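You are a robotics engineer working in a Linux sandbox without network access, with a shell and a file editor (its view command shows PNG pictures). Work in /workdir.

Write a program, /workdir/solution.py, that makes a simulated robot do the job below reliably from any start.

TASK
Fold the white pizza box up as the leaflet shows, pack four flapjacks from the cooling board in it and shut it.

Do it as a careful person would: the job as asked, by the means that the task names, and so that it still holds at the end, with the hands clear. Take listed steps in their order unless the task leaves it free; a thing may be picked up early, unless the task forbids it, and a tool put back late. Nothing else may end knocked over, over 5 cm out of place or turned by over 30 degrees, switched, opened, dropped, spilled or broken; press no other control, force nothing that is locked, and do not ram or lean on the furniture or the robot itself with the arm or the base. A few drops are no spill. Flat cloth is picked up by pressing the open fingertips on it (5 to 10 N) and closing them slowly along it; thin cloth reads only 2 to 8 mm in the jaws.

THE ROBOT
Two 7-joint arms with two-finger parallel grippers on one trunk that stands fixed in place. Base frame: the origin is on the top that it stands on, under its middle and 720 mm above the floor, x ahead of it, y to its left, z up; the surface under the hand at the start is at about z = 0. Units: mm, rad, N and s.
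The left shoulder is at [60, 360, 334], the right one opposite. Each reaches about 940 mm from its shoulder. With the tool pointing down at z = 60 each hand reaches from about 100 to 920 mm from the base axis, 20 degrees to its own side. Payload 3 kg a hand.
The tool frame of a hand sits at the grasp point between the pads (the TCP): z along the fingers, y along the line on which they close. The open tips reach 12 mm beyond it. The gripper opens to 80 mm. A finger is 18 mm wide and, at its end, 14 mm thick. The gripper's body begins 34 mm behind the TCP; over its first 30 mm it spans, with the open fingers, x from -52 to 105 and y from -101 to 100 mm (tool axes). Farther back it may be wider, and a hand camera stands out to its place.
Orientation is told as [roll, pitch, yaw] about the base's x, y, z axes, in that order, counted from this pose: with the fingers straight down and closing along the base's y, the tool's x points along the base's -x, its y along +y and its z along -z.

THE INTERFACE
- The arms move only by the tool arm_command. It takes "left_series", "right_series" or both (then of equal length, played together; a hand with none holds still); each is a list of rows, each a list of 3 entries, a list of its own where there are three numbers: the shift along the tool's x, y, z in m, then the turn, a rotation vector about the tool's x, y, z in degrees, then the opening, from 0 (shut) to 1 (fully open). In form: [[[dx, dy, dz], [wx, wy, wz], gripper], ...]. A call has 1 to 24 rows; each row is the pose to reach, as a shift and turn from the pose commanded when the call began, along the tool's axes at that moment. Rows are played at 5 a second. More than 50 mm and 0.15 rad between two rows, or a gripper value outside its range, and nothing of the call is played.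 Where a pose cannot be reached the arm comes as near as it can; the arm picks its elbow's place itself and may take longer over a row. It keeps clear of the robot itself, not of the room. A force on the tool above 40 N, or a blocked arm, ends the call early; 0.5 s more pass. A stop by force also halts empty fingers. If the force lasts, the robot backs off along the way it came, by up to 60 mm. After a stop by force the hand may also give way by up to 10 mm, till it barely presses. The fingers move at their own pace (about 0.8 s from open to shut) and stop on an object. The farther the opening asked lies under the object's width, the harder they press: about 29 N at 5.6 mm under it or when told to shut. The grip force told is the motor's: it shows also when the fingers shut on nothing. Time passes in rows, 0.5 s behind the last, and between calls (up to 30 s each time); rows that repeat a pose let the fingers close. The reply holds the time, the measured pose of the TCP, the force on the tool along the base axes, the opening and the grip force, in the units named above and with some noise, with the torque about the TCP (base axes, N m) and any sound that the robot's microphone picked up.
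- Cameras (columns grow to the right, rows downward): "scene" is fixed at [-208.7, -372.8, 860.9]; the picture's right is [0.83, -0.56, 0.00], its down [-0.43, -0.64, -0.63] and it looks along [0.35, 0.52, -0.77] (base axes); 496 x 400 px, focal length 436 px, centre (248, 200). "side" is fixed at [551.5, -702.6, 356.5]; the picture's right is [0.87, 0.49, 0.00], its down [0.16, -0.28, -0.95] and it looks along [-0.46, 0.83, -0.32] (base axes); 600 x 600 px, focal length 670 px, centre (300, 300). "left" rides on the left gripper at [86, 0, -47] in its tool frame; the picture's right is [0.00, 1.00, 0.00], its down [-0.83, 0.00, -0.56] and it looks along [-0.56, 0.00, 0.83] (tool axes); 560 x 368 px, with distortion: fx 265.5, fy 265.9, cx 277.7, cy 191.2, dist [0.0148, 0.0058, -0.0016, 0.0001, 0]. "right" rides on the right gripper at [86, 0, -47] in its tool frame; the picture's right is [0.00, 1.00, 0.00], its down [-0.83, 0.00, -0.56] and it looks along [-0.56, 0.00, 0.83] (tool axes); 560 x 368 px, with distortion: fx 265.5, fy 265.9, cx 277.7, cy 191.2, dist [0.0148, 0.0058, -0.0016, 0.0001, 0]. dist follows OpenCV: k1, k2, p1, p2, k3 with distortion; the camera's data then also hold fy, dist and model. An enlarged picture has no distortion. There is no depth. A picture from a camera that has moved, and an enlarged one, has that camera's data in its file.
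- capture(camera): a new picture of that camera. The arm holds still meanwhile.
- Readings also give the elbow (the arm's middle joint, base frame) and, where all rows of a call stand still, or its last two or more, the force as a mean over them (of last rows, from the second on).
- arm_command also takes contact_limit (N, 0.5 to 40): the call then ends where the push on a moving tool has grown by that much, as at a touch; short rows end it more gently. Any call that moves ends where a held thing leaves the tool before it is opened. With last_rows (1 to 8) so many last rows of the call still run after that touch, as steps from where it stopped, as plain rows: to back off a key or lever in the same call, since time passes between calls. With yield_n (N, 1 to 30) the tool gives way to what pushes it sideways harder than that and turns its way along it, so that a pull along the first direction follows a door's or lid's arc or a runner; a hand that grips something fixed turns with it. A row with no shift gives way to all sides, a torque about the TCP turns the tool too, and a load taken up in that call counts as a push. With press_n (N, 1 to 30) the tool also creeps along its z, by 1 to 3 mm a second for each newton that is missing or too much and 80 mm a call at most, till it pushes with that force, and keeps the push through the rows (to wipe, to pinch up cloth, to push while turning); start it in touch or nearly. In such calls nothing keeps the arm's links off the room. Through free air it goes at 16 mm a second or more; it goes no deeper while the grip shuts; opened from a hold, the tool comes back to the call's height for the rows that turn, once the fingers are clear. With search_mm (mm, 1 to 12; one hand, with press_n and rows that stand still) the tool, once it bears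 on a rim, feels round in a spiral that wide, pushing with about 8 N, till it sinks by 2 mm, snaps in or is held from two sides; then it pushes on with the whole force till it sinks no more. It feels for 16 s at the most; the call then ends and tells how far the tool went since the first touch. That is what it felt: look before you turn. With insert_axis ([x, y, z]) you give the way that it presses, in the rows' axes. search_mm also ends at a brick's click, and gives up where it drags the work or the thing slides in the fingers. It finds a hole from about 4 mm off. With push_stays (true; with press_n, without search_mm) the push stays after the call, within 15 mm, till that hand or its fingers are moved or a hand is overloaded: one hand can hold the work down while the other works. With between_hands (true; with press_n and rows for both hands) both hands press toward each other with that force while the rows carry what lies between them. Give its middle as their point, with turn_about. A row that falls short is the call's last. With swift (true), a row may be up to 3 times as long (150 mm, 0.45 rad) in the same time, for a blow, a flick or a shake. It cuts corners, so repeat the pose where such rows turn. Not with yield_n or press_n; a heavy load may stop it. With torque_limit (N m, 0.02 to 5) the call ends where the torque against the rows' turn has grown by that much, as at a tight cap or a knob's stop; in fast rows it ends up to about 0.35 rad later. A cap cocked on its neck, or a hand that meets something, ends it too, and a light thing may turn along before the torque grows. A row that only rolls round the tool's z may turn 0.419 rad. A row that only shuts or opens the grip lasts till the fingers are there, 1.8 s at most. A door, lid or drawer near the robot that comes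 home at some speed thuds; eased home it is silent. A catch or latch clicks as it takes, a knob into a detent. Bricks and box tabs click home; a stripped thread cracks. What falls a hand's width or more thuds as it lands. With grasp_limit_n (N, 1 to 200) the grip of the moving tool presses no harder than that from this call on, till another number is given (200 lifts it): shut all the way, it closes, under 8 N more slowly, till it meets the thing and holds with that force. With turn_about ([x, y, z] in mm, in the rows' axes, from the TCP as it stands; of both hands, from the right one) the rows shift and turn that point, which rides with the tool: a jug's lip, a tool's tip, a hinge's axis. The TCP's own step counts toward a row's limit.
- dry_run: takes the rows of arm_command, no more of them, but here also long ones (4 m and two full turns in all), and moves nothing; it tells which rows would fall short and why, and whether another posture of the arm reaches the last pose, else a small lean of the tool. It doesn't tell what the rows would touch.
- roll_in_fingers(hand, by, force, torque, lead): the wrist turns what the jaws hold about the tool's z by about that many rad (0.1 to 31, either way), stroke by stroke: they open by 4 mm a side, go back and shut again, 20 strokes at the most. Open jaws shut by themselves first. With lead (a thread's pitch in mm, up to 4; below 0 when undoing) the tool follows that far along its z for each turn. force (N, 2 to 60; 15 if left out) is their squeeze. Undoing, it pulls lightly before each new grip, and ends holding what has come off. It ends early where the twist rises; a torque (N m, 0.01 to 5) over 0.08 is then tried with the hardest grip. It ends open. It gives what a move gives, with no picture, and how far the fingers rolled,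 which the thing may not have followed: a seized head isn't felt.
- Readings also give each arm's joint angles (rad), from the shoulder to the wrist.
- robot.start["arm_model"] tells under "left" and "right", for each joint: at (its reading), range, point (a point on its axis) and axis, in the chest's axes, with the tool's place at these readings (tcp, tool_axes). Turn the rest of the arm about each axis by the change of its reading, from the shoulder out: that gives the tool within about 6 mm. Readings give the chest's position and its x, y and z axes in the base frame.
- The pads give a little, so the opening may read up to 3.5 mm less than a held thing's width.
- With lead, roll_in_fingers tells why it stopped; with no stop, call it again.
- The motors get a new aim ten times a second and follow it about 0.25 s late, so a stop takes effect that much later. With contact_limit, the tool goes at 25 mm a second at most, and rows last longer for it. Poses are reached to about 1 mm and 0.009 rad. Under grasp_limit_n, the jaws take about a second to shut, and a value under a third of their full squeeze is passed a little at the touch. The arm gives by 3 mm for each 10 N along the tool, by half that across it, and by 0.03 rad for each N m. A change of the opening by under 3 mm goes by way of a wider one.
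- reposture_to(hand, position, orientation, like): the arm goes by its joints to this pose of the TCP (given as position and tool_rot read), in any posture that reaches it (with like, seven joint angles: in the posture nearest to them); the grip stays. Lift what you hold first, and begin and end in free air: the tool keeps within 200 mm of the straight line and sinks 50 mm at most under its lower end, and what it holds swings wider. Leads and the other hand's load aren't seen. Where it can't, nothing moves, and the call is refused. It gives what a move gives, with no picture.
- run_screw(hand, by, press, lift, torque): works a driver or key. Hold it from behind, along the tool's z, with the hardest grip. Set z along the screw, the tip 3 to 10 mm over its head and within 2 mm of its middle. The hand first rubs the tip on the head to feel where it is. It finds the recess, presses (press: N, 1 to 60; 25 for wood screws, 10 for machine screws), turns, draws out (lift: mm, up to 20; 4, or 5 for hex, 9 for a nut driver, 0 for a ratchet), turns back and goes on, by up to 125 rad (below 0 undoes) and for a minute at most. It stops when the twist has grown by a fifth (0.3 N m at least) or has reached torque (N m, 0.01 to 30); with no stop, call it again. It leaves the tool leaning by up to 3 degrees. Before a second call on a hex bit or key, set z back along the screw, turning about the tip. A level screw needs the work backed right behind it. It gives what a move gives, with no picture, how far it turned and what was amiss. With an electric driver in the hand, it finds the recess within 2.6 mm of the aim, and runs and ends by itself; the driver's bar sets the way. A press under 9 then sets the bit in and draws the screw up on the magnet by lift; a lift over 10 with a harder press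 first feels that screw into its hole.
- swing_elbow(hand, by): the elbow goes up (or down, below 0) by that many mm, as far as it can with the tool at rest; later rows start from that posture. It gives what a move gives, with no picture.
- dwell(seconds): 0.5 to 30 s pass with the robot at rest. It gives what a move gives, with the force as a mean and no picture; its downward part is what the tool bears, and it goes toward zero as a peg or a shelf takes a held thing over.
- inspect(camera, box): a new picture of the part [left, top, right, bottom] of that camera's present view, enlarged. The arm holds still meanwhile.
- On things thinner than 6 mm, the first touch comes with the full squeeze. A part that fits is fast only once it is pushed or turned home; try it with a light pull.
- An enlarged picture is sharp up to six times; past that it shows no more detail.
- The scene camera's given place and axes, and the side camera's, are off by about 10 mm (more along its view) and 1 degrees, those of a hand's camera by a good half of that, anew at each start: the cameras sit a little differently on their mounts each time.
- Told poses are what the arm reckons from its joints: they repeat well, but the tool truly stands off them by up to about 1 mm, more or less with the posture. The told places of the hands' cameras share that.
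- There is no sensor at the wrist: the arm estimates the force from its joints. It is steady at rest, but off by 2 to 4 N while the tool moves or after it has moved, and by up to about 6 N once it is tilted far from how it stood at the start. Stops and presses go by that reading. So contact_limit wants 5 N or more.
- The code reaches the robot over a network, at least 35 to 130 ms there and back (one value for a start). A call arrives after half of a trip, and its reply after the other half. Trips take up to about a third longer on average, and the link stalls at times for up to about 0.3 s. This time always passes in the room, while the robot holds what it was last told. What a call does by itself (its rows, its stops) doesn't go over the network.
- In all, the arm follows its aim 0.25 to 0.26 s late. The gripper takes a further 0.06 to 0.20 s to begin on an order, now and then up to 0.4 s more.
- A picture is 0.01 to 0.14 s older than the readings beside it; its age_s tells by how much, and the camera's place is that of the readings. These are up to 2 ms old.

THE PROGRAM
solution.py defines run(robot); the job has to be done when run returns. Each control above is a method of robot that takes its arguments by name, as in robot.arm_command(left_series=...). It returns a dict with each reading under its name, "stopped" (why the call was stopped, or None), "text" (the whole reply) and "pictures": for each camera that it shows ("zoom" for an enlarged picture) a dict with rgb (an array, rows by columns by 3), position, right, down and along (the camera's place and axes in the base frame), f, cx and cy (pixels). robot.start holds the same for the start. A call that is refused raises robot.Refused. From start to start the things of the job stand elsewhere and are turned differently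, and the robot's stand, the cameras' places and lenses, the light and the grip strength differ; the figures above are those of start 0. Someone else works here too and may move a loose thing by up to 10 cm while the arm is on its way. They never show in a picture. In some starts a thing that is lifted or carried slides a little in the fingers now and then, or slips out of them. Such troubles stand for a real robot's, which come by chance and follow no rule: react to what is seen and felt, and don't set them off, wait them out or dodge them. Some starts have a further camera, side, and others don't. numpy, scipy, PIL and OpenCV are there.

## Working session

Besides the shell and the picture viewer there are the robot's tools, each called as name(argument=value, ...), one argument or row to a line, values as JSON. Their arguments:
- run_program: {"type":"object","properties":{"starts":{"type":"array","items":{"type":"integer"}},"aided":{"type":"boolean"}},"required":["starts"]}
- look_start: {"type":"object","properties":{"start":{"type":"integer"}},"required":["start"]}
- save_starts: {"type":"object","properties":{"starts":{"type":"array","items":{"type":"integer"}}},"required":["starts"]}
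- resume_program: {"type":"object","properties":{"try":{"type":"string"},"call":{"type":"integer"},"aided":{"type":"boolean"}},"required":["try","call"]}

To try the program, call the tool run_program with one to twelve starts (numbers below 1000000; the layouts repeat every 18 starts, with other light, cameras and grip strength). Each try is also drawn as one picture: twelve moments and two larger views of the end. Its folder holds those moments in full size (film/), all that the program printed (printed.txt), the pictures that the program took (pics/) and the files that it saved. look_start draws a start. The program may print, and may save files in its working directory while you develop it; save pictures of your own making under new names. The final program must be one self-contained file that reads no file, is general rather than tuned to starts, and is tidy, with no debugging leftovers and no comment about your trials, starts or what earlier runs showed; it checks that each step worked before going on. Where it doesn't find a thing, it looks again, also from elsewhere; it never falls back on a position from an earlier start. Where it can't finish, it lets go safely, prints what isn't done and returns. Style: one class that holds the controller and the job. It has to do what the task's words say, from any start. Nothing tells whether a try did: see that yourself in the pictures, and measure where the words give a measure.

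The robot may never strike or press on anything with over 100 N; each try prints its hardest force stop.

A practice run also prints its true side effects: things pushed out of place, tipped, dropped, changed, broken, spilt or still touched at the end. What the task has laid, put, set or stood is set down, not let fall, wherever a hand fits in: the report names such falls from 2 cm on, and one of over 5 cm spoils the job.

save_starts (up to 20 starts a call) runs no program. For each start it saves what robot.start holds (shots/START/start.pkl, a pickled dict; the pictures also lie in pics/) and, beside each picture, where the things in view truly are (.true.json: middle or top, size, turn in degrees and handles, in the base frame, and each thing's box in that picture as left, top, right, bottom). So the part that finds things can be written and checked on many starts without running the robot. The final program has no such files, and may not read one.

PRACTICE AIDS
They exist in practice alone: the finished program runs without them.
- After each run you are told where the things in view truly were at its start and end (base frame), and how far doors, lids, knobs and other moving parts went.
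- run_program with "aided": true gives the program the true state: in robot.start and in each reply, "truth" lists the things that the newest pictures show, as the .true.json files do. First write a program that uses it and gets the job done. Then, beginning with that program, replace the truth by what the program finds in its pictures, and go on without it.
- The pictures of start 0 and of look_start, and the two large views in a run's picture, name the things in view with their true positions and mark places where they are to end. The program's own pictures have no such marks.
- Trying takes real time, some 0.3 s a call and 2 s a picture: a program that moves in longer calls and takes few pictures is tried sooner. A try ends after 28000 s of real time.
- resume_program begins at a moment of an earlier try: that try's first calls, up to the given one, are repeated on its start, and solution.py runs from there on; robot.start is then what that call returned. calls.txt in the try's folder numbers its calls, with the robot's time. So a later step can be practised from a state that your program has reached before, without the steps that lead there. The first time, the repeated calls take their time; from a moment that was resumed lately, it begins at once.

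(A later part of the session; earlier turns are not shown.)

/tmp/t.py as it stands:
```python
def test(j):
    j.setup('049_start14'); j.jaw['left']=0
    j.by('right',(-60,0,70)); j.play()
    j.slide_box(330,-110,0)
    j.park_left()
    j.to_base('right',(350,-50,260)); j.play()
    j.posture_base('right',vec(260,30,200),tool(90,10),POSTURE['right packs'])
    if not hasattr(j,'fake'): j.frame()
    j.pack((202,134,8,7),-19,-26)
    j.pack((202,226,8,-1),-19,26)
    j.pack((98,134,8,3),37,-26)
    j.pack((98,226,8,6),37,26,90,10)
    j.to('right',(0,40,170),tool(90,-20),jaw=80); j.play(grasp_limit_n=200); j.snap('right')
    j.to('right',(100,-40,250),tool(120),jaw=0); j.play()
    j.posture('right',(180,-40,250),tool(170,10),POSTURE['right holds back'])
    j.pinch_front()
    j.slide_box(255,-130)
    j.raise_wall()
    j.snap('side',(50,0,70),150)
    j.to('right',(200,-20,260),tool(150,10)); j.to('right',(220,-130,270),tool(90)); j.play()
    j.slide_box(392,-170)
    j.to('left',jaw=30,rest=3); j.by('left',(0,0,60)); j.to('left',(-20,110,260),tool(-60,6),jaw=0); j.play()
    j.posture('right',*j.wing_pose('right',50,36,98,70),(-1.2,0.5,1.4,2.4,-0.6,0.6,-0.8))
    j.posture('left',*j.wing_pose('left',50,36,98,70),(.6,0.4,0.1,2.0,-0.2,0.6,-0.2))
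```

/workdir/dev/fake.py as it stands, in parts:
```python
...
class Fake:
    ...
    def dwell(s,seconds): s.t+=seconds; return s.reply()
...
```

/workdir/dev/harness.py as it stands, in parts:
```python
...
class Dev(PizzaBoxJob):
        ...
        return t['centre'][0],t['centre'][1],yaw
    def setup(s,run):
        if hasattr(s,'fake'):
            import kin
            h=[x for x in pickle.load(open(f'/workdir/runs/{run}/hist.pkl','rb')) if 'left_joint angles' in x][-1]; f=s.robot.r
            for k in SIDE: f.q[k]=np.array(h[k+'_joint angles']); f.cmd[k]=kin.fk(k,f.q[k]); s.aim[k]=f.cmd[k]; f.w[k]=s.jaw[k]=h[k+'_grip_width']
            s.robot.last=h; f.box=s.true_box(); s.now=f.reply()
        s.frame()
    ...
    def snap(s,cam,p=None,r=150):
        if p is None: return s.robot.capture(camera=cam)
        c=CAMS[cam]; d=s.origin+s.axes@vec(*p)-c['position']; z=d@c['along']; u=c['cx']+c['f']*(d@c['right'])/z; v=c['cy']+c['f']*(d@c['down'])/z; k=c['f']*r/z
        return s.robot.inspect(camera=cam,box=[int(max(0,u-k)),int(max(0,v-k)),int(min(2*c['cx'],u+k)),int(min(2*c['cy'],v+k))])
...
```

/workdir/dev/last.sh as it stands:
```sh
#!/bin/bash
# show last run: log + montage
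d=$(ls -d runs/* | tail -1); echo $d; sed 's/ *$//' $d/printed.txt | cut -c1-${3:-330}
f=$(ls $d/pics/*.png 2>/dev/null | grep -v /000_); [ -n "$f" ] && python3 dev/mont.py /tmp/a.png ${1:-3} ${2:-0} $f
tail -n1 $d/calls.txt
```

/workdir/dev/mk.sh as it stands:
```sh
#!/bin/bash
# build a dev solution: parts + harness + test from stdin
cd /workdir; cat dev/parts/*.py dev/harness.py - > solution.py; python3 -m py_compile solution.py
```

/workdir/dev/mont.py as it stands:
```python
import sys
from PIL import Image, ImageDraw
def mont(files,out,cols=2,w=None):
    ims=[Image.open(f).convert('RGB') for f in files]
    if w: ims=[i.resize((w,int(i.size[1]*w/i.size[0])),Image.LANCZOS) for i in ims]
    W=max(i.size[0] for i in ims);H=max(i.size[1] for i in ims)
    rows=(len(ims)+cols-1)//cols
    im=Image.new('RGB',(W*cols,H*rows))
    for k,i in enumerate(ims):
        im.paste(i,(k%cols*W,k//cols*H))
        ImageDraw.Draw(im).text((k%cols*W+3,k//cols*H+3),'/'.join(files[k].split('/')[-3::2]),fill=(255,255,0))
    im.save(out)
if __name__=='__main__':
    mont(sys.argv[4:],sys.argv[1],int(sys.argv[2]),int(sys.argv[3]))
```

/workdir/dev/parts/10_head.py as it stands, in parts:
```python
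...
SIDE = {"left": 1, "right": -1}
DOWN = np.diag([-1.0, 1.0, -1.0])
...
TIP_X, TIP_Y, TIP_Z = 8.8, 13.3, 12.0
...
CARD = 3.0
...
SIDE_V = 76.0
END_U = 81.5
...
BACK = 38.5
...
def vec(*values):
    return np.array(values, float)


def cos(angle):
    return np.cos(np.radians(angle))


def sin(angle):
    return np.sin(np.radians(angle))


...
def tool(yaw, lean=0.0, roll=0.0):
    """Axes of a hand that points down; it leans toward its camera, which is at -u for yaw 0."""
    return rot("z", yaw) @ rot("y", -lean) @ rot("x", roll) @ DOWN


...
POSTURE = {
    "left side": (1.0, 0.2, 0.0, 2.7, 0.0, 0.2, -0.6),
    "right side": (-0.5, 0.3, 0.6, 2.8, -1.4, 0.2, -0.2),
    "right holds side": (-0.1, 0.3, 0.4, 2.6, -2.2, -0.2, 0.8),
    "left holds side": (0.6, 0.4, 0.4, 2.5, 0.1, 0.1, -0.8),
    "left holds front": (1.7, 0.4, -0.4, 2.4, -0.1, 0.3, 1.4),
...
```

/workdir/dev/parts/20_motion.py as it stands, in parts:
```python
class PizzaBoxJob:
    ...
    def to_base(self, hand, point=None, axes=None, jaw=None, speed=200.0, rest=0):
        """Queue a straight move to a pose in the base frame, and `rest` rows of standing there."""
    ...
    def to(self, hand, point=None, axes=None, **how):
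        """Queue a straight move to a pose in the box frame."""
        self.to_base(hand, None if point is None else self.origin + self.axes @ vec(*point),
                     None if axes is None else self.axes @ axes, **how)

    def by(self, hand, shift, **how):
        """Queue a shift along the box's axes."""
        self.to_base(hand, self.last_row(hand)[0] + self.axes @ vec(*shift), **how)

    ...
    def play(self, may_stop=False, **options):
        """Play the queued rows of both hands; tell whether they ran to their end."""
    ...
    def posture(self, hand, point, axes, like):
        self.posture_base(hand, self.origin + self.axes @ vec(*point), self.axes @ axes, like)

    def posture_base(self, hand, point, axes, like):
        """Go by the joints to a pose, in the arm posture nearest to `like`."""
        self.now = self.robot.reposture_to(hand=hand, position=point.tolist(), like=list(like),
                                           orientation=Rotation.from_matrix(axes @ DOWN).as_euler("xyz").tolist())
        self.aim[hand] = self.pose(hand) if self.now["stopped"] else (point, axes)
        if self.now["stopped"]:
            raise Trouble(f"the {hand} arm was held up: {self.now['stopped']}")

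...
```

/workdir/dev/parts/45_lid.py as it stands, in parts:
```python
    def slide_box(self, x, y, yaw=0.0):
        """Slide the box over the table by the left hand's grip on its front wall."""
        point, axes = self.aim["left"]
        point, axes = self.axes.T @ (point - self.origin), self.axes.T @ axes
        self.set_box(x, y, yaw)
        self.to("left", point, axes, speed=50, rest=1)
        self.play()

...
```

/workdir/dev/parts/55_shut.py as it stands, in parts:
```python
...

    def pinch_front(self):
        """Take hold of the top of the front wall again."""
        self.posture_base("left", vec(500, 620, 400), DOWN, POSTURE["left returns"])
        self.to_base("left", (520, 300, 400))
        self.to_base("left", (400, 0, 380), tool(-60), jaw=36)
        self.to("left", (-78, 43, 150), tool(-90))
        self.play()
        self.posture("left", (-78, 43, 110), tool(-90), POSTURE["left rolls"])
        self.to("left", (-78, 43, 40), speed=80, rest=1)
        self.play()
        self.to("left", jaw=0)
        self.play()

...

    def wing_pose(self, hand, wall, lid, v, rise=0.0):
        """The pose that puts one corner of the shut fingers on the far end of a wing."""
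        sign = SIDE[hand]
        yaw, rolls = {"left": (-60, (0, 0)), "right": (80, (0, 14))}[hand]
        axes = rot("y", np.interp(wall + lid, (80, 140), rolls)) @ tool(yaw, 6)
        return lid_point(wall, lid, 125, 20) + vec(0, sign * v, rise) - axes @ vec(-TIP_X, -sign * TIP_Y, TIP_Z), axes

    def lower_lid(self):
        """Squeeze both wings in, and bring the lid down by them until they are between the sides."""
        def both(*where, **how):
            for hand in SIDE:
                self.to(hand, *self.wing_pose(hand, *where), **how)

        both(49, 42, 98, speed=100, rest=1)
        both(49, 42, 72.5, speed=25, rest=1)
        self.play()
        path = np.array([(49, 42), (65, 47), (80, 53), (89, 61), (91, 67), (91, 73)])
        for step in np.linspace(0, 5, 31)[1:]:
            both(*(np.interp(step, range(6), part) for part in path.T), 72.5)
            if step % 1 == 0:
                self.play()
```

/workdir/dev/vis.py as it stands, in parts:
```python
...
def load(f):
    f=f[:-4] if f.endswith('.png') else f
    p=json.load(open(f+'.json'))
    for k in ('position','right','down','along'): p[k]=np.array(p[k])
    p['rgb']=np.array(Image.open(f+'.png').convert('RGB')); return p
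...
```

View /tmp/a.png

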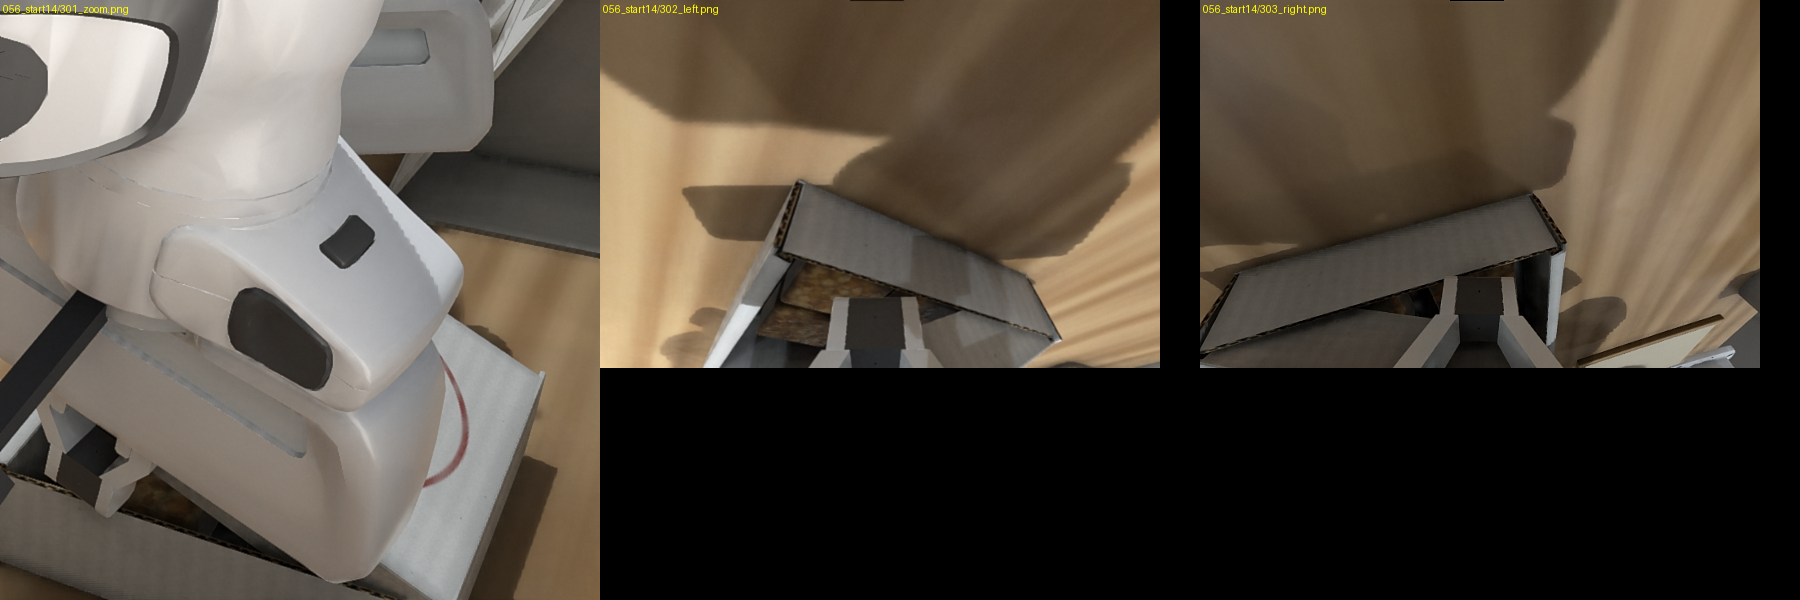

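```bash
cd /workdir/dev; python3 - <<'E'
p='parts/55_shut.py'; s=open(p).read()
a=s.index('    def pinch_front'); b=s.index('    def wing_pose')
s=s[:a]+'''    def pinch_side(self):
        """Take hold of the top of the left side."""
        self.posture_base("left", vec(500, 620, 400), DOWN, POSTURE["left returns"])
        self.to_base("left", (520, 300, 400))
        self.to_base("left", (400, 0, 380), jaw=30)
        self.to("left", (-8, SIDE_V, 150), tool(0))
        self.play()
        self.posture("left", (-8, SIDE_V, 110), tool(0), POSTURE["left holds front"])
        self.to("left", (-8, SIDE_V, 40), speed=80, rest=1)
        self.play()
        self.to("left", jaw=0)
        self.play()

    def raise_wall(self):
        """Push the back wall upright with the lid against the left hand, so that the wall leads when the box is shut."""
        hand = "right"

        def corner(u, z, lean=32.0, **how):
            axes = tool(180, lean)
            self.to(hand, vec(u, 40, z) - axes @ vec(-TIP_X, 0, TIP_Z), axes, **how)

        corner(230, 200, jaw=0)
        corner(230, 70)
        corner(200, 26)
        corner(118, 26, speed=60)
        self.play()
        for angle in range(42, 95, 4):
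            corner(END_U + (BACK - 2) * cos(angle) + 1.5, CARD / 2 + (BACK - 2) * sin(angle),
                   np.interp(angle, (42, 80), (32, 40)), speed=25)
        self.play()
        self.now = self.robot.dwell(seconds=12)
        corner(170, 45, speed=50)
        self.play()

'''+s[b:]
open(p,'w').write(s)
p='harness.py'; s=open(p).read()
s=s.replace("def setup(s,run):","def setup(s,run,n=None):").replace("""'rb')) if 'left_joint""","""'rb'))[:n] if 'left_joint""")
open(p,'w').write(s)
E
./mk.sh <<'E'
def test(j):
    j.setup('055_start14',55); j.jaw['right']=0
    j.pinch_side()
    j.slide_box(255,-130)
    j.raise_wall()
    j.snap('side',(50,0,70),150)
    j.to('right',(225,20,260),tool(150,10)); j.to('right',(220,-130,270),tool(90)); j.play()
    j.slide_box(392,-170)
    j.to('left',jaw=30,rest=3); j.by('left',(0,0,60)); j.to('left',(-20,110,260),tool(-60,6),jaw=0); j.play()
    j.posture('right',*j.wing_pose('right',50,30,98,70),(-1.2,0.5,1.4,2.4,-0.6,0.6,-0.8))
    j.posture('left',*j.wing_pose('left',50,30,98,70),(.6,0.4,0.1,2.0,-0.2,0.6,-0.2))
E
python3 fake.py 2 14
```

```text
   3 pinch_side 534 l POST arms 99   | world 81 left_t2 w_leaflet | j3 0.60  [-0.   -0.17 -0.5   2.07 -0.09  1.23 -0.46]
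   8 pinch_side 538 l  arms 2 left_hand right_l5c | world 84 left_hand w_leaflet | j4 0.57  [ 0.53  0.03  0.42  2.47 -0.02  0.64  0.97]
   9 pinch_side 538 l  arms 73 left_l6b right_l5c | world 77 left_hand w_leaflet | j4 0.55  [ 0.55  0.11  0.42  2.49 -0.09  0.56  1.04]
  12 pinch_side 539 l POST arms 72 left_l6b right_l5c | world 58 left_hand w_leaflet | j4 0.55  [ 1.26  0.21 -0.26  2.49  0.12  0.45  0.89]
  14 pinch_side 541 l  arms 88 left_l6b right_l5c | world 23 left_hand w_leaflet | j4 0.55  [ 1.2   0.41 -0.17  2.45  0.24  0.29  0.8 ]
  15 pinch_side 543 l  arms 99   | world 23 left_hand w_leaflet | j4 0.59  [ 1.2   0.41 -0.17  2.45  0.24  0.29  0.8 ]
  17 slide_box 380 l  arms 99   | world 32 left_hand w_leaflet | j4 0.52  [ 1.36  0.38 -0.17  2.52  0.24  0.26  0.97]
  21 raise_wall 557 r  arms 60 left_l6b right_l5c | world 12 right_l6b w_wall | j2 0.70  [-0.53  0.95  1.03  2.25 -0.64  1.   -2.13]
  25 raise_wall 561 r  arms 38 left_bbox right_bbox | world 19 right_cam w_table | j2 0.74  [-0.56  0.98  1.06  2.28 -0.55  1.08 -2.15]
  39 raise_wall 564 r  arms 47 left_bbox right_bbox | world 22 right_cam w_table | j2 0.75  [-0.52  0.97  1.04  2.1  -0.6   1.12 -2.2 ]
  42 test 662 r  arms 93 left_l6b right_l5c | world 60 right_hand w_leaflet | j4 0.51  [-1.88  0.52  2.14  2.52 -0.52  0.98 -0.93]
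  46 slide_box 380 l  arms 90 left_l6b right_bbox | world 25 left_l5c w_leaflet | j4 0.54  [ 1.16  0.56 -0.19  2.16  0.23  0.44  0.79]
  50 test 664 l  arms 67 left_l6b right_l5c | world 25 left_l5c w_leaflet | j4 0.71  [ 1.12 -0.03 -0.19  2.33  0.01  0.73 -0.13]
  53 test 665 r POST arms 98 left_l6b right_l5c | world 56 right_hand w_frame | j4 0.51  [-1.7   0.5   1.85  2.49 -0.52  0.84 -0.86]
  56 test 666 l POST arms 99   | world 36 left_cam w_leaflet | j4 0.71  [ 0.55  0.25  0.2   2.03 -0.03  0.77 -0.29]
time 56
```

```bash
cd /workdir/dev; sed -i 's/self.to_base("left", (400, 0, 380), jaw=30)/self.to_base("left", (310, 40, 350), jaw=30)/' parts/55_shut.py; sed -n '/^def test/,$p' ../solution.py > /tmp/t.py; ./mk.sh < /tmp/t.py; python3 fake.py 1 14
```

```text
time 55
```

resume_program(
  try="055_start14",
  call=220,
  aided=true,
)

```text
start 14: the program ran to its end; ended at 576 s after 16 calls; force stops 0; side effects: none; picture: runs/057_start14/film.png
truly, at the start (base frame, mm): white pizza box middle [148.0, -130.0, 2.0], turned -84.0 degrees; flapjack middle [98.0, 226.0, 19.0], turned -84.0 degrees; white pizza box inside top [150.0, -129.0, 3.0], turned -84.0 degrees; flapjack middle [202.0, 134.0, 19.0], turned -83.0 degrees; flapjack middle [98.0, 134.0, 19.0], turned -87.0 degrees; flapjack middle [202.0, 226.0, 19.0], turned -91.0 degrees; leaflet middle [466.0, 284.0, 133.0], turned -88.0 degrees; white pizza box lid flap middle [434.0, -99.0, 2.0], turned to 0.0 degrees (shut 90.0, open 0.0); white pizza box left lid wing middle [337.0, -22.0, 2.0], turned to 0.0 degrees (shut 90.0, open 0.0); white pizza box lid middle [343.0, -108.0, 2.0], turned to 0.0 degrees (shut 90.0, open 0.0)
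truly, at the end (base frame, mm): white pizza box middle [392.0, -171.0, 2.0], turned -90.0 degrees; flapjack middle [357.0, -198.0, 14.0], turned -90.0 degrees; white pizza box inside top [394.0, -171.0, 3.0], turned -90.0 degrees; flapjack middle [357.0, -144.0, 14.0], turned -90.0 degrees; flapjack middle [429.0, -198.0, 14.0], turned -90.0 degrees; flapjack middle [429.0, -145.0, 14.0], turned -90.0 degrees; white pizza box lid flap middle [527.0, -172.0, 187.0], turned to 58.9 degrees (shut 90.0, open 0.0); white pizza box right lid wing middle [508.0, -252.0, 108.0], turned to 55.8 degrees (shut 90.0, open 0.0); white pizza box left lid wing middle [508.0, -91.0, 108.0], turned to 54.7 degrees (shut 90.0, open 0.0); white pizza box lid middle [519.0, -172.0, 103.0], turned to 31.2 degrees (shut 90.0, open 0.0); white pizza box right back ear middle [472.0, -227.0, 21.0], turned to 83.7 degrees (shut 90.0, open 0.0); white pizza box left back ear middle [472.0, -116.0, 21.0], turned to 84.6 degrees (shut 90.0, open 0.0); white pizza box left side middle [392.0, -95.0, 21.0], turned to 88.8 degrees (shut 90.0, open 0.0); white pizza box back wall middle [487.0, -172.0, 15.0], turned to 44.9 degrees (shut 90.0, open 0.0); white pizza box right side middle [392.0, -249.0, 21.0], turned to 87.9 degrees (shut 90.0, open 0.0); white pizza box left front ear middle [314.0, -118.0, 21.0], turned to 89.5 degrees (shut 90.0, open 0.0)
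truly, parts that move: white pizza box lid flap turns from 90 (shut) to 0 (open) degrees: 0 at the start, 0 to 58.9 on the way, 58.9 at the end; white pizza box left lid wing turns from 90 (shut) to 0 (open) degrees: 0 at the start, 0 to 55.2 on the way, 54.7 at the end; white pizza box lid turns from 90 (shut) to 0 (open) degrees: 0 at the start, 0 to 61.4 on the way, 31.2 at the end; white pizza box left front ear turns from 90 (shut) to 0 (open) degrees: 89.5 at the start, 89.5 to 89.5 on the way, 89.5 at the end; white pizza box front wall turns from 90 (shut) to 0 (open) degrees: 89.8 at the start, 89.3 to 89.8 on the way, 89.3 at the end; white pizza box inner wall turns from 90 (shut) to 0 (open) degrees: 100.5 at the start, 100.3 to 100.6 on the way, 100.4 at the end; white pizza box wall top turns from 90 (shut) to 0 (open) degrees: 80.1 at the start, 78.3 to 80.1 on the way, 78.3 at the end; white pizza box left side turns from 90 (shut) to 0 (open) degrees: 88.4 at the start, 88.4 to 88.8 on the way, 88.8 at the end
```

```bash
cd /workdir; dev/last.sh 3 | tail -n 22
```

```text
runs/057_start14
1 pinch_side repo t525 L[162.7 733.1 400.4] F[1 1 0] w20.2 BOX(330,-111,2 y0 t0) bw=19 cake(-35,-26,14 y0 t0) cake(-35,27,14 y0 t0) cake(37,-26,14 y0 t0) cake(37,26,14 y0 t0) l=32 lbe=81 lf=48 llw=55 ls=88 rbe=79 rlw=56 rs=88 wt=78
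2 pinch_side  t531 L[ -7.5  76.7 150.1] F[0 0 2] w30.2 fw=89 iw=100 lfe=90
3 pinch_side repo t533 L[ -8.   76.6 110.3] F[-1  1  1] w30.2
4 pinch_side  t536 L[-8.5 76.  40.2] F[2 1 1] w30.2
5 pinch_side  t537 L[-8.4 76.  40.1] F[1 1 2] w2.2 BOX(330,-113,2 y0 t0) cake(-35,-28,14 y0 t0) cake(-35,25,14 y0 t0) cake(37,-28,14 y0 t0) cake(37,24,14 y0 t0)
6 slide_box  t540 L[-8.  75.9 40. ] F[ 0  1 -1] w2.2 BOX(254,-132,2 y0 t0) cake(-35,25,14 y0 t0) cake(-36,-28,14 y0 t0) cake(36,-28,14 y0 t0) cake(37,24,14 y-1 t0)
7 raise_wall  t543 R[132.5  39.6  30.8] F[0 0 0] w0.0 bw=31 l=61 rbe=80
8 raise_wall  t547 R[97.5 39.5 43.3] F[ 5 -1  6] w0.0 bw=87 l=12 lbe=89 rbe=89
9 raise_wall dwel t560 L[-9.1 76.5 40.1] F[-6  1  2] w2.2 R[97.1 39.7 43.3] F[ 4 -1  5] w0.0 l=12
10 raise_wall  t562 R[184.6  38.9  50.7] F[-1  0 -1] w0.0 bw=46 l=31 lbe=85 rbe=84
11 snap insp t0
12 test  t565 R[ 219.3 -130.1  270.3] F[0 0 0] w0.0
13 slide_box  t569 L[-7.7 76.  39.8] F[0 1 1] w2.2 BOX(392,-171,2 y0 t0) cake(-35,-28,14 y0 t0) cake(-35,26,14 y0 t0) cake(37,-28,14 y0 t0) cake(37,25,14 y-1 t0) lf=59
14 test  t573 L[-20.2 110.1 260.6] F[-1  0  1] w0.0
15 test repo t574 R[ 119.7 -110.2  238.6] F[0 0 2] w0.0
16 test repo t576 L[115.3 113.3 238.1] F[1 1 2] w0.0

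236 576.0 s reposture_to
```

```bash
cd /workdir/dev; sed -i 's/both(49, 42, /both(45, 31, /; s/path = np.array(.*/path = np.array([(45, 31), (65, 40), (82, 48), (88, 56), (89, 64), (89, 72)])/' parts/55_shut.py
./mk.sh <<'E'
def test(j):
    j.setup('057_start14'); j.jaw['left']=0; j.jaw['right']=0
    j.lower_lid()
    j.snap('side',(0,0,40),130); j.snap('scene',(0,0,40),130)
E
python3 fake.py 1 14
```

```text
time 12
```

resume_program(
  try="057_start14",
  call=236,
  aided=true,
)

```text
start 14: the program ran to its end; ended at 588 s after 8 calls; force stops 0; side effects: bake box left dust is still touched; bake box lid is still touched; bake box right dust is still touched; picture: runs/058_start14/film.png
truly, at the start (base frame, mm): white pizza box middle [148.0, -130.0, 2.0], turned -84.0 degrees; flapjack middle [98.0, 226.0, 19.0], turned -84.0 degrees; white pizza box inside top [150.0, -129.0, 3.0], turned -84.0 degrees; flapjack middle [202.0, 134.0, 19.0], turned -83.0 degrees; flapjack middle [98.0, 134.0, 19.0], turned -87.0 degrees; flapjack middle [202.0, 226.0, 19.0], turned -91.0 degrees; leaflet middle [466.0, 284.0, 133.0], turned -88.0 degrees; white pizza box lid flap middle [434.0, -99.0, 2.0], turned to 0.0 degrees (shut 90.0, open 0.0); white pizza box left lid wing middle [337.0, -22.0, 2.0], turned to 0.0 degrees (shut 90.0, open 0.0); white pizza box lid middle [343.0, -108.0, 2.0], turned to 0.0 degrees (shut 90.0, open 0.0)
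truly, at the end (base frame, mm): white pizza box middle [391.0, -172.0, 2.0], turned -91.0 degrees; flapjack middle [354.0, -197.0, 14.0], turned -92.0 degrees; white pizza box inside top [393.0, -172.0, 3.0], turned -91.0 degrees; flapjack middle [355.0, -143.0, 14.0], turned -91.0 degrees; flapjack middle [427.0, -198.0, 13.0], turned -91.0 degrees; flapjack middle [428.0, -145.0, 13.0], turned -92.0 degrees; white pizza box right lid wing middle [399.0, -242.0, 64.0], turned to 96.7 degrees (shut 90.0, open 0.0); white pizza box left lid wing middle [403.0, -101.0, 64.0], turned to 94.1 degrees (shut 90.0, open 0.0); white pizza box right side middle [389.0, -247.0, 21.0], turned to 92.2 degrees (shut 90.0, open 0.0); white pizza box left side middle [393.0, -95.0, 21.0], turned to 90.3 degrees (shut 90.0, open 0.0); white pizza box lid flap middle [330.0, -170.0, 104.0], turned to 58.9 degrees (shut 90.0, open 0.0); white pizza box lid middle [410.0, -172.0, 75.0], turned to 69.7 degrees (shut 90.0, open 0.0); white pizza box wall top middle [312.0, -170.0, 40.0], turned to 78.3 degrees (shut 90.0, open 0.0); white pizza box inner wall middle [316.0, -170.0, 22.0], turned to 100.4 degrees (shut 90.0, open 0.0); white pizza box front wall middle [309.0, -170.0, 21.0], turned to 89.4 degrees (shut 90.0, open 0.0); white pizza box right back ear middle [461.0, -228.0, 19.0], turned to 107.7 degrees (shut 90.0, open 0.0)
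truly, parts that move: white pizza box lid flap turns from 90 (shut) to 0 (open) degrees: 0 at the start, 0 to 58.9 on the way, 58.9 at the end; white pizza box left lid wing turns from 90 (shut) to 0 (open) degrees: 0 at the start, 0 to 94.2 on the way, 94.1 at the end; white pizza box lid turns from 90 (shut) to 0 (open) degrees: 0 at the start, 0 to 69.7 on the way, 69.7 at the end; white pizza box right lid wing turns from 90 (shut) to 0 (open) degrees: 55.8 at the start, 55.8 to 96.7 on the way, 96.7 at the end; white pizza box right back ear turns from 90 (shut) to 0 (open) degrees: 78.8 at the start, 78.8 to 107.7 on the way, 107.7 at the end; white pizza box back wall turns from 90 (shut) to 0 (open) degrees: 19.2 at the start, 19.2 to 88 on the way, 61.4 at the end; white pizza box left back ear turns from 90 (shut) to 0 (open) degrees: 81.2 at the start, 81.1 to 89.3 on the way, 88 at the end; white pizza box right side turns from 90 (shut) to 0 (open) degrees: 88.3 at the start, 87.9 to 92.2 on the way, 92.2 at the end
```

```bash
cd /workdir; dev/last.sh 3 | tail -n 22
```

```text
runs/058_start14
1 lower_lid  t579 L[125.7  88.6 166. ] F[-2  4  2] w0.0 R[131.3 -85.5 165.6] F[ 0 -4  1] w0.0 BOX(392,-171,2 y0 t0) bw=43 cake(-35,-27,14 y0 t0) cake(-35,27,14 y0 t0) cake(37,-26,14 y0 t0) cake(37,26,14 y0 t0) l=31 lbe=84 lf=59 llw=89 ls=89 rbe=83 rlw=90 rs=88 wt=78
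2 lower_lid  t581 L[ 52.2  88.4 163. ] F[2 2 0] w0.0 R[ 58.7 -85.  161.5] F[ 0 -4  0] w0.0 BOX(390,-171,2 y0 t0) bw=61 cake(-37,-26,14 y0 t0) cake(-37,27,14 y0 t0) cake(35,-26,14 y0 t0) cake(35,27,14 y0 t0) l=41 lbe=87 llw=91 rbe=86 rfe=90
3 lower_lid  t582 L[ -2.4  87.9 133.8] F[1 2 2] w0.0 R[  4.3 -84.7 130.9] F[ 0 -4  1] w0.0 BOX(385,-171,2 y0 t0) bw~73 cake(-41,27,14 y0 t0) cake(-42,-26,14 y-1 t0) cake(30,-26,14 y0 t0) cake(31,26,14 y-1 t0) l=55 lbe=88 llw=92 rbe=88 rlw=91
4 lower_lid  t584 L[-24.1  87.9 108.6] F[2 6 3] w0.0 R[-16.3 -85.2 105.3] F[ 0 -5  0] w0.0 bw~74 l=66 llw=93
5 lower_lid  t586 L[-32.6  87.4  91.4] F[-1  3  3] w0.0 R[-24.7 -85.   87.6] F[-2 -4  3] w0.0 bw~79 iw=100 l=67 rbe=100 rs=90
6 lower_lid  t588 L[-37.6  86.7  77. ] F[-5  3 12] w0.0 R[-29.3 -84.3  71.1] F[-4 -6  8] w0.0 BOX(391,-172,1 y-1 t0) bw~82 cake(-38,-26,14 y-2 t0) cake(36,25,13 y-2 t0) fw=89 l=70 llw=94 ls=90 rlw=97 rs=92
7 snap insp t0
8 snap insp t0

244 588.1 s inspect
```

```bash
cd /workdir/dev; python3 - <<'E'
import pickle,numpy as np
h=pickle.load(open('/workdir/runs/058_start14/hist.pkl','rb'))
for k in (3,4,5,7):
    print('--',k+1)
    for t in h[k]['truth']:
        if any(w in t['name'] for w in('back','wing','side')) or t['name'].endswith('lid') or t['name'].endswith('box'): print({a:b for a,b in t.items() if a in('name','centre','pivot','size','now','axis','tilt')})
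E
./mk.sh <<'E'
def test(j):
    j.setup('058_start14'); j.jaw['left']=0; j.jaw['right']=0
    j.snap('side',(70,-76,35),45); j.snap('scene',(70,-76,35),70)
E
```

```text
-- 4
{'name': 'white pizza box', 'centre': [385.0, -171.0, 2.0], 'size': [153.0, 163.0, 3.0], 'tilt': 0}
{'name': 'white pizza box inside', 'size': [126.0, 126.0]}
{'name': 'white pizza box right lid wing', 'centre': [405.0, -243.0, 77.0], 'axis': [0.77, -0.01, -0.63], 'pivot': [416.0, -243.0, 87.0], 'now': 90.6}
{'name': 'white pizza box left lid wing', 'centre': [407.0, -100.0, 77.0], 'axis': [-0.77, 0.01, 0.63], 'pivot': [418.0, -99.0, 87.0], 'now': 93.3}
{'name': 'white pizza box right side', 'centre': [384.0, -248.0, 21.0], 'axis': [-1.0, 0.01, 0.0], 'pivot': [384.0, -247.0, 2.0], 'now': 87.9}
{'name': 'white pizza box left side', 'centre': [385.0, -94.0, 21.0], 'axis': [1.0, -0.01, 0.0], 'pivot': [385.0, -94.0, 2.0], 'now': 88.8}
{'name': 'white pizza box lid', 'centre': [417.0, -171.0, 87.0], 'axis': [-0.01, -1.0, 0.0], 'pivot': [476.0, -172.0, 38.0], 'now': 65.9}
{'name': 'white pizza box right back ear', 'centre': [463.0, -227.0, 21.0], 'axis': [0.0, -0.04, 1.0], 'pivot': [462.0, -249.0, 21.0], 'now': 87.8}
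{'name': 'white pizza box left back ear', 'centre': [464.0, -117.0, 21.0], 'axis': [0.0, -0.02, -1.0], 'pivot': [464.0, -95.0, 21.0], 'now': 88.0}
-- 5
{'name': 'white pizza box', 'centre': [386.0, -171.0, 2.0], 'size': [153.0, 163.0, 3.0], 'tilt': 0}
{'name': 'white pizza box inside', 'size': [126.0, 126.0]}
{'name': 'white pizza box right lid wing', 'centre': [401.0, -243.0, 72.0], 'axis': [0.82, -0.02, -0.57], 'pivot': [411.0, -244.0, 82.0], 'now': 91.6}
{'name': 'white pizza box left lid wing', 'centre': [404.0, -100.0, 72.0], 'axis': [-0.82, 0.02, 0.57], 'pivot': [414.0, -100.0, 82.0], 'now': 93.0}
{'name': 'white pizza box right side', 'centre': [385.0, -248.0, 21.0], 'axis': [-1.0, 0.02, 0.0], 'pivot': [385.0, -248.0, 2.0], 'now': 89.6}
{'name': 'white pizza box left side', 'centre': [388.0, -94.0, 21.0], 'axis': [1.0, -0.02, 0.0], 'pivot': [388.0, -95.0, 2.0], 'now': 89.2}
{'name': 'white pizza box lid', 'centre': [413.0, -172.0, 82.0], 'axis': [-0.02, -1.0, 0.0], 'pivot': [476.0, -173.0, 39.0], 'now': 67.1}
{'name': 'white pizza box right back ear', 'centre': [460.0, -228.0, 20.0], 'axis': [0.0, -0.01, 1.0], 'pivot': [463.0, -250.0, 21.0], 'now': 99.7}
-- 6
{'name': 'white pizza box', 'centre': [391.0, -172.0, 1.0], 'size': [153.0, 163.0, 3.0], 'tilt': 0}
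{'name': 'white pizza box inside', 'size': [126.0, 126.0]}
{'name': 'white pizza box right lid wing', 'centre': [399.0, -242.0, 64.0], 'axis': [0.88, -0.02, -0.47], 'pivot': [408.0, -244.0, 75.0], 'now': 96.7}
{'name': 'white pizza box left lid wing', 'centre': [403.0, -101.0, 64.0], 'axis': [-0.88, 0.02, 0.47], 'pivot': [412.0, -100.0, 75.0], 'now': 94.2}
{'name': 'white pizza box right side', 'centre': [389.0, -247.0, 21.0], 'axis': [-1.0, 0.02, 0.0], 'pivot': [389.0, -248.0, 1.0], 'now': 92.2}
{'name': 'white pizza box left side', 'centre': [392.0, -95.0, 21.0], 'axis': [1.0, -0.02, 0.0], 'pivot': [392.0, -95.0, 1.0], 'now': 90.2}
{'name': 'white pizza box lid', 'centre': [410.0, -172.0, 75.0], 'axis': [-0.02, -1.0, 0.0], 'pivot': [477.0, -174.0, 39.0], 'now': 69.7}
-- 8
{'name': 'white pizza box', 'centre': [391.0, -172.0, 2.0], 'size': [153.0, 163.0, 3.0], 'tilt': 0}
{'name': 'white pizza box inside', 'size': [126.0, 126.0]}
{'name': 'white pizza box right lid wing', 'centre': [399.0, -242.0, 64.0], 'axis': [0.88, -0.02, -0.47], 'pivot': [408.0, -244.0, 75.0], 'now': 96.7}
{'name': 'white pizza box left lid wing', 'centre': [403.0, -101.0, 64.0], 'axis': [-0.88, 0.02, 0.47], 'pivot': [412.0, -100.0, 75.0], 'now': 94.2}
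{'name': 'white pizza box right side', 'centre': [389.0, -247.0, 21.0], 'axis': [-1.0, 0.03, 0.0], 'pivot': [389.0, -248.0, 2.0], 'now': 92.2}
{'name': 'white pizza box left side', 'centre': [393.0, -95.0, 21.0], 'axis': [1.0, -0.03, 0.0], 'pivot': [393.0, -95.0, 1.0], 'now': 90.3}
{'name': 'white pizza box lid', 'centre': [410.0, -172.0, 75.0], 'axis': [-0.03, -1.0, 0.0], 'pivot': [478.0, -174.0, 39.0], 'now': 69.7}
```

resume_program(
  try="058_start14",
  call=242,
  aided=true,
)

```text
start 14: the program ran to its end; ended at 588 s after 2 calls; force stops 0; side effects: bake box left dust is still touched; bake box lid is still touched; bake box right dust is still touched; picture: runs/059_start14/film.png
truly, at the start (base frame, mm): white pizza box middle [148.0, -130.0, 2.0], turned -84.0 degrees; flapjack middle [98.0, 226.0, 19.0], turned -84.0 degrees; white pizza box inside top [150.0, -129.0, 3.0], turned -84.0 degrees; flapjack middle [202.0, 134.0, 19.0], turned -83.0 degrees; flapjack middle [98.0, 134.0, 19.0], turned -87.0 degrees; flapjack middle [202.0, 226.0, 19.0], turned -91.0 degrees; leaflet middle [466.0, 284.0, 133.0], turned -88.0 degrees; white pizza box lid flap middle [434.0, -99.0, 2.0], turned to 0.0 degrees (shut 90.0, open 0.0); white pizza box left lid wing middle [337.0, -22.0, 2.0], turned to 0.0 degrees (shut 90.0, open 0.0); white pizza box lid middle [343.0, -108.0, 2.0], turned to 0.0 degrees (shut 90.0, open 0.0)
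truly, at the end (base frame, mm): white pizza box middle [391.0, -172.0, 2.0], turned -91.0 degrees; flapjack middle [354.0, -197.0, 14.0], turned -92.0 degrees; white pizza box inside top [393.0, -172.0, 3.0], turned -91.0 degrees; flapjack middle [355.0, -143.0, 14.0], turned -91.0 degrees; flapjack middle [427.0, -198.0, 13.0], turned -91.0 degrees; flapjack middle [428.0, -145.0, 13.0], turned -92.0 degrees; white pizza box right lid wing middle [399.0, -242.0, 64.0], turned to 96.7 degrees (shut 90.0, open 0.0); white pizza box left lid wing middle [403.0, -101.0, 64.0], turned to 94.1 degrees (shut 90.0, open 0.0); white pizza box right side middle [389.0, -247.0, 21.0], turned to 92.2 degrees (shut 90.0, open 0.0); white pizza box left side middle [393.0, -95.0, 21.0], turned to 90.3 degrees (shut 90.0, open 0.0); white pizza box lid flap middle [330.0, -170.0, 104.0], turned to 58.9 degrees (shut 90.0, open 0.0); white pizza box lid middle [410.0, -172.0, 75.0], turned to 69.7 degrees (shut 90.0, open 0.0); white pizza box wall top middle [312.0, -170.0, 40.0], turned to 78.3 degrees (shut 90.0, open 0.0); white pizza box inner wall middle [316.0, -170.0, 22.0], turned to 100.4 degrees (shut 90.0, open 0.0); white pizza box front wall middle [309.0, -170.0, 21.0], turned to 89.4 degrees (shut 90.0, open 0.0); white pizza box right back ear middle [461.0, -228.0, 19.0], turned to 107.7 degrees (shut 90.0, open 0.0)
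truly, parts that move: white pizza box lid flap turns from 90 (shut) to 0 (open) degrees: 0 at the start, 0 to 58.9 on the way, 58.9 at the end; white pizza box left lid wing turns from 90 (shut) to 0 (open) degrees: 0 at the start, 0 to 94.2 on the way, 94.1 at the end; white pizza box lid turns from 90 (shut) to 0 (open) degrees: 0 at the start, 0 to 69.7 on the way, 69.7 at the end; white pizza box right lid wing turns from 90 (shut) to 0 (open) degrees: 55.8 at the start, 55.8 to 96.7 on the way, 96.7 at the end; white pizza box right back ear turns from 90 (shut) to 0 (open) degrees: 83.7 at the start, 83.4 to 108.1 on the way, 107.7 at the end; white pizza box left back ear turns from 90 (shut) to 0 (open) degrees: 84.6 at the start, 84.3 to 88 on the way, 88 at the end; white pizza box left side turns from 90 (shut) to 0 (open) degrees: 88.8 at the start, 88.8 to 90.3 on the way, 90.3 at the end; white pizza box back wall turns from 90 (shut) to 0 (open) degrees: 44.9 at the start, 43.1 to 72.2 on the way, 72.2 at the end
```

```bash
cd /workdir; dev/last.sh 3 | tail -n 22
```

```text
runs/059_start14
1 snap insp t0 BOX(391,-172,2 y-1 t0) bw~82 cake(-36,-26,14 y0 t0) cake(-37,28,14 y0 t0) cake(36,-25,13 y0 t0) cake(36,27,13 y0 t0) fw=89 iw=100 l=70 lf=59 llw=94 ls=90 rbe=108 rlw=97 rs=92 wt=78
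2 snap insp t0

244 588.1 s inspect
```

View /tmp/a.png

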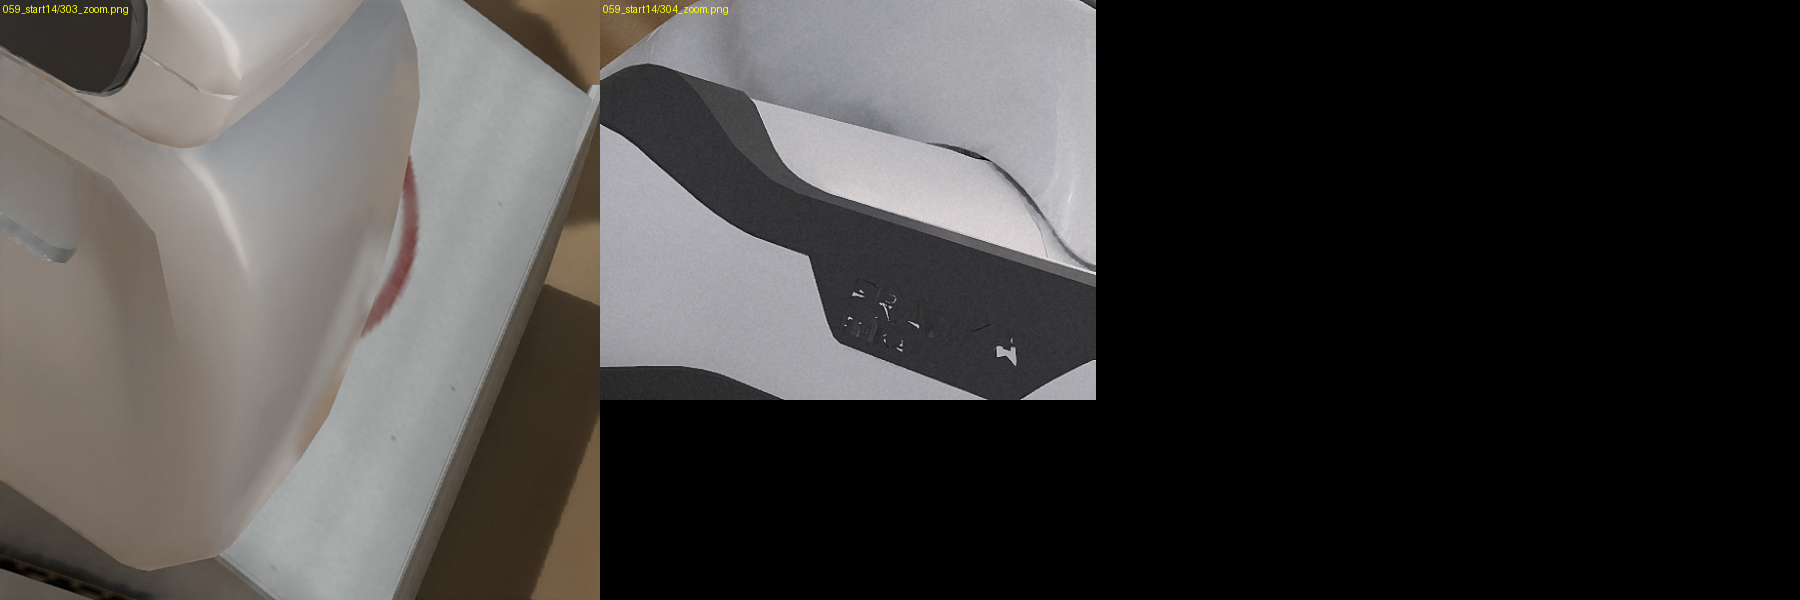

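```bash
cd /workdir/dev; python3 - <<'E'
p='parts/55_shut.py'; s=open(p).read()
a=s.index('        path = np.array')
s=s[:a]+'''        path = np.array([(45, 31, 0), (62, 41, 6), (74, 53, 13), (80, 59, 19), (84, 62, 23), (87, 65, 27), (89, 68, 30)])
        start = self.origin
        for step in np.linspace(0, 6, 37)[1:]:
            wall, lid, drawn = (np.interp(step, range(7), part) for part in path.T)
            self.origin = start - drawn * self.axes[:, 0]
            both(wall, lid, 72.5)
            if step % 1 == 0:
                self.play()
'''
open(p,'w').write(s)
E
./mk.sh <<'E'
def test(j):
    j.setup('057_start14'); j.jaw['left']=0; j.jaw['right']=0
    j.lower_lid()
E
python3 fake.py 1 14
```

```text
time 14
```

resume_program(
  try="057_start14",
  call=236,
  aided=true,
)

```text
start 14: the program ran to its end; ended at 590 s after 7 calls; force stops 0; side effects: bake box right dust is still touched; bake box left dust is still touched; bake box lid is still touched; picture: runs/060_start14/film.png
truly, at the start (base frame, mm): white pizza box middle [148.0, -130.0, 2.0], turned -84.0 degrees; flapjack middle [98.0, 226.0, 19.0], turned -84.0 degrees; white pizza box inside top [150.0, -129.0, 3.0], turned -84.0 degrees; flapjack middle [202.0, 134.0, 19.0], turned -83.0 degrees; flapjack middle [98.0, 134.0, 19.0], turned -87.0 degrees; flapjack middle [202.0, 226.0, 19.0], turned -91.0 degrees; leaflet middle [466.0, 284.0, 133.0], turned -88.0 degrees; white pizza box lid flap middle [434.0, -99.0, 2.0], turned to 0.0 degrees (shut 90.0, open 0.0); white pizza box left lid wing middle [337.0, -22.0, 2.0], turned to 0.0 degrees (shut 90.0, open 0.0); white pizza box lid middle [343.0, -108.0, 2.0], turned to 0.0 degrees (shut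 90.0, open 0.0)
truly, at the end (base frame, mm): white pizza box middle [368.0, -172.0, 2.0], turned -92.0 degrees; flapjack middle [333.0, -198.0, 14.0], turned -92.0 degrees; white pizza box inside top [369.0, -172.0, 3.0], turned -92.0 degrees; flapjack middle [334.0, -144.0, 14.0], turned -92.0 degrees; flapjack middle [405.0, -199.0, 14.0], turned -92.0 degrees; flapjack middle [406.0, -147.0, 14.0], turned -92.0 degrees; white pizza box right lid wing middle [372.0, -244.0, 62.0], turned to 90.2 degrees (shut 90.0, open 0.0); white pizza box left lid wing middle [376.0, -101.0, 62.0], turned to 91.9 degrees (shut 90.0, open 0.0); white pizza box right side middle [365.0, -249.0, 21.0], turned to 88.0 degrees (shut 90.0, open 0.0); white pizza box left side middle [370.0, -95.0, 21.0], turned to 88.8 degrees (shut 90.0, open 0.0); white pizza box right front ear middle [288.0, -224.0, 21.0], turned to 89.7 degrees (shut 90.0, open 0.0); white pizza box lid flap middle [302.0, -170.0, 100.0], turned to 58.9 degrees (shut 90.0, open 0.0); white pizza box lid middle [383.0, -172.0, 74.0], turned to 66.3 degrees (shut 90.0, open 0.0); white pizza box wall top middle [289.0, -170.0, 40.0], turned to 78.3 degrees (shut 90.0, open 0.0); white pizza box inner wall middle [293.0, -170.0, 22.0], turned to 100.4 degrees (shut 90.0, open 0.0); white pizza box front wall middle [286.0, -170.0, 21.0], turned to 89.3 degrees (shut 90.0, open 0.0)
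truly, parts that move: white pizza box lid flap turns from 90 (shut) to 0 (open) degrees: 0 at the start, 0 to 58.9 on the way, 58.9 at the end; white pizza box left lid wing turns from 90 (shut) to 0 (open) degrees: 0 at the start, 0 to 93.2 on the way, 91.9 at the end; white pizza box lid turns from 90 (shut) to 0 (open) degrees: 0 at the start, 0 to 66.3 on the way, 66.3 at the end; white pizza box right lid wing turns from 90 (shut) to 0 (open) degrees: 55.8 at the start, 55.8 to 91 on the way, 90.2 at the end; white pizza box right back ear turns from 90 (shut) to 0 (open) degrees: 83.7 at the start, 83.3 to 89.2 on the way, 89.2 at the end; white pizza box left back ear turns from 90 (shut) to 0 (open) degrees: 84.6 at the start, 84.2 to 88.5 on the way, 88.5 at the end; white pizza box left side turns from 90 (shut) to 0 (open) degrees: 88.8 at the start, 88.8 to 88.8 on the way, 88.8 at the end; white pizza box back wall turns from 90 (shut) to 0 (open) degrees: 44.9 at the start, 42.5 to 74 on the way, 74 at the end
```

```bash
cd /workdir; dev/last.sh 3 | sed 's/cake([^)]*) //g' | tail -n 22
```

```text
runs/060_start14
1 lower_lid  t579 L[125.5  88.7 166. ] F[-1  4  2] w0.0 R[131.2 -85.8 165.7] F[ 0 -4  1] w0.0 BOX(392,-171,2 y0 t0) bw=42 l=32 lbe=84 lf=59 llw=89 ls=89 rbe=83 rlw=90 rs=88 wt=78
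2 lower_lid  t581 L[ 57.8  87.9 163.4] F[2 3 0] w0.0 R[ 64.3 -85.1 162.3] F[ 0 -4  0] w0.0 BOX(388,-170,2 y0 t0) bw=60 l=41 lbe=87 llw=92 rbe=86
3 lower_lid  t582 L[  7.4  87.7 137.6] F[1 2 0] w0.0 R[ 13.9 -85.  135.3] F[ 0 -4  1] w0.0 BOX(380,-171,2 y0 t0) bw=74 l=51 lbe=88 rbe=88 rlw=91
4 lower_lid  t584 L[-13.5  87.9 117.8] F[2 4 1] w0.0 R[ -5.8 -85.3 114.8] F[ 0 -2  0] w0.0 BOX(374,-171,2 y0 t0) bw~80 iw=100 l=56
5 lower_lid  t586 L[-23.6  87.8 104.2] F[1 3 2] w0.0 R[-15.6 -85.  101.4] F[ 0 -3  0] w0.0 BOX(372,-171,2 y0 t0) bw~83 fw=89 l=60 llw=93 rbe=89
6 lower_lid  t588 L[-30.1  88.4  91.8] F[-1  5  4] w0.0 R[-22.4 -84.9  89.2] F[ 0 -6  2] w0.0 BOX(369,-171,2 y-1 t0) bw~85 l=64
7 lower_lid  t590 L[-34.8  87.9  81.3] F[2 5 2] w0.0 R[-27.  -85.   78.9] F[ 2 -6  3] w0.0 bw~86 l=66 llw=92

243 589.7 s arm_command
```

```bash
cd /workdir/dev; ./mk.sh <<'E'
def test(j):
    j.setup('060_start14'); j.jaw['left']=0; j.jaw['right']=0
    for h in SIDE: j.by(h,(0,SIDE[h]*8,0),speed=10)
    j.play()
    for h in SIDE: j.by(h,(0,SIDE[h]*25,0),speed=30)
    j.play()
    j.now=j.robot.dwell(seconds=10)
    j.now=j.robot.dwell(seconds=20)
    j.snap('right'); j.snap('left')
E

```

```text
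(no output)
```

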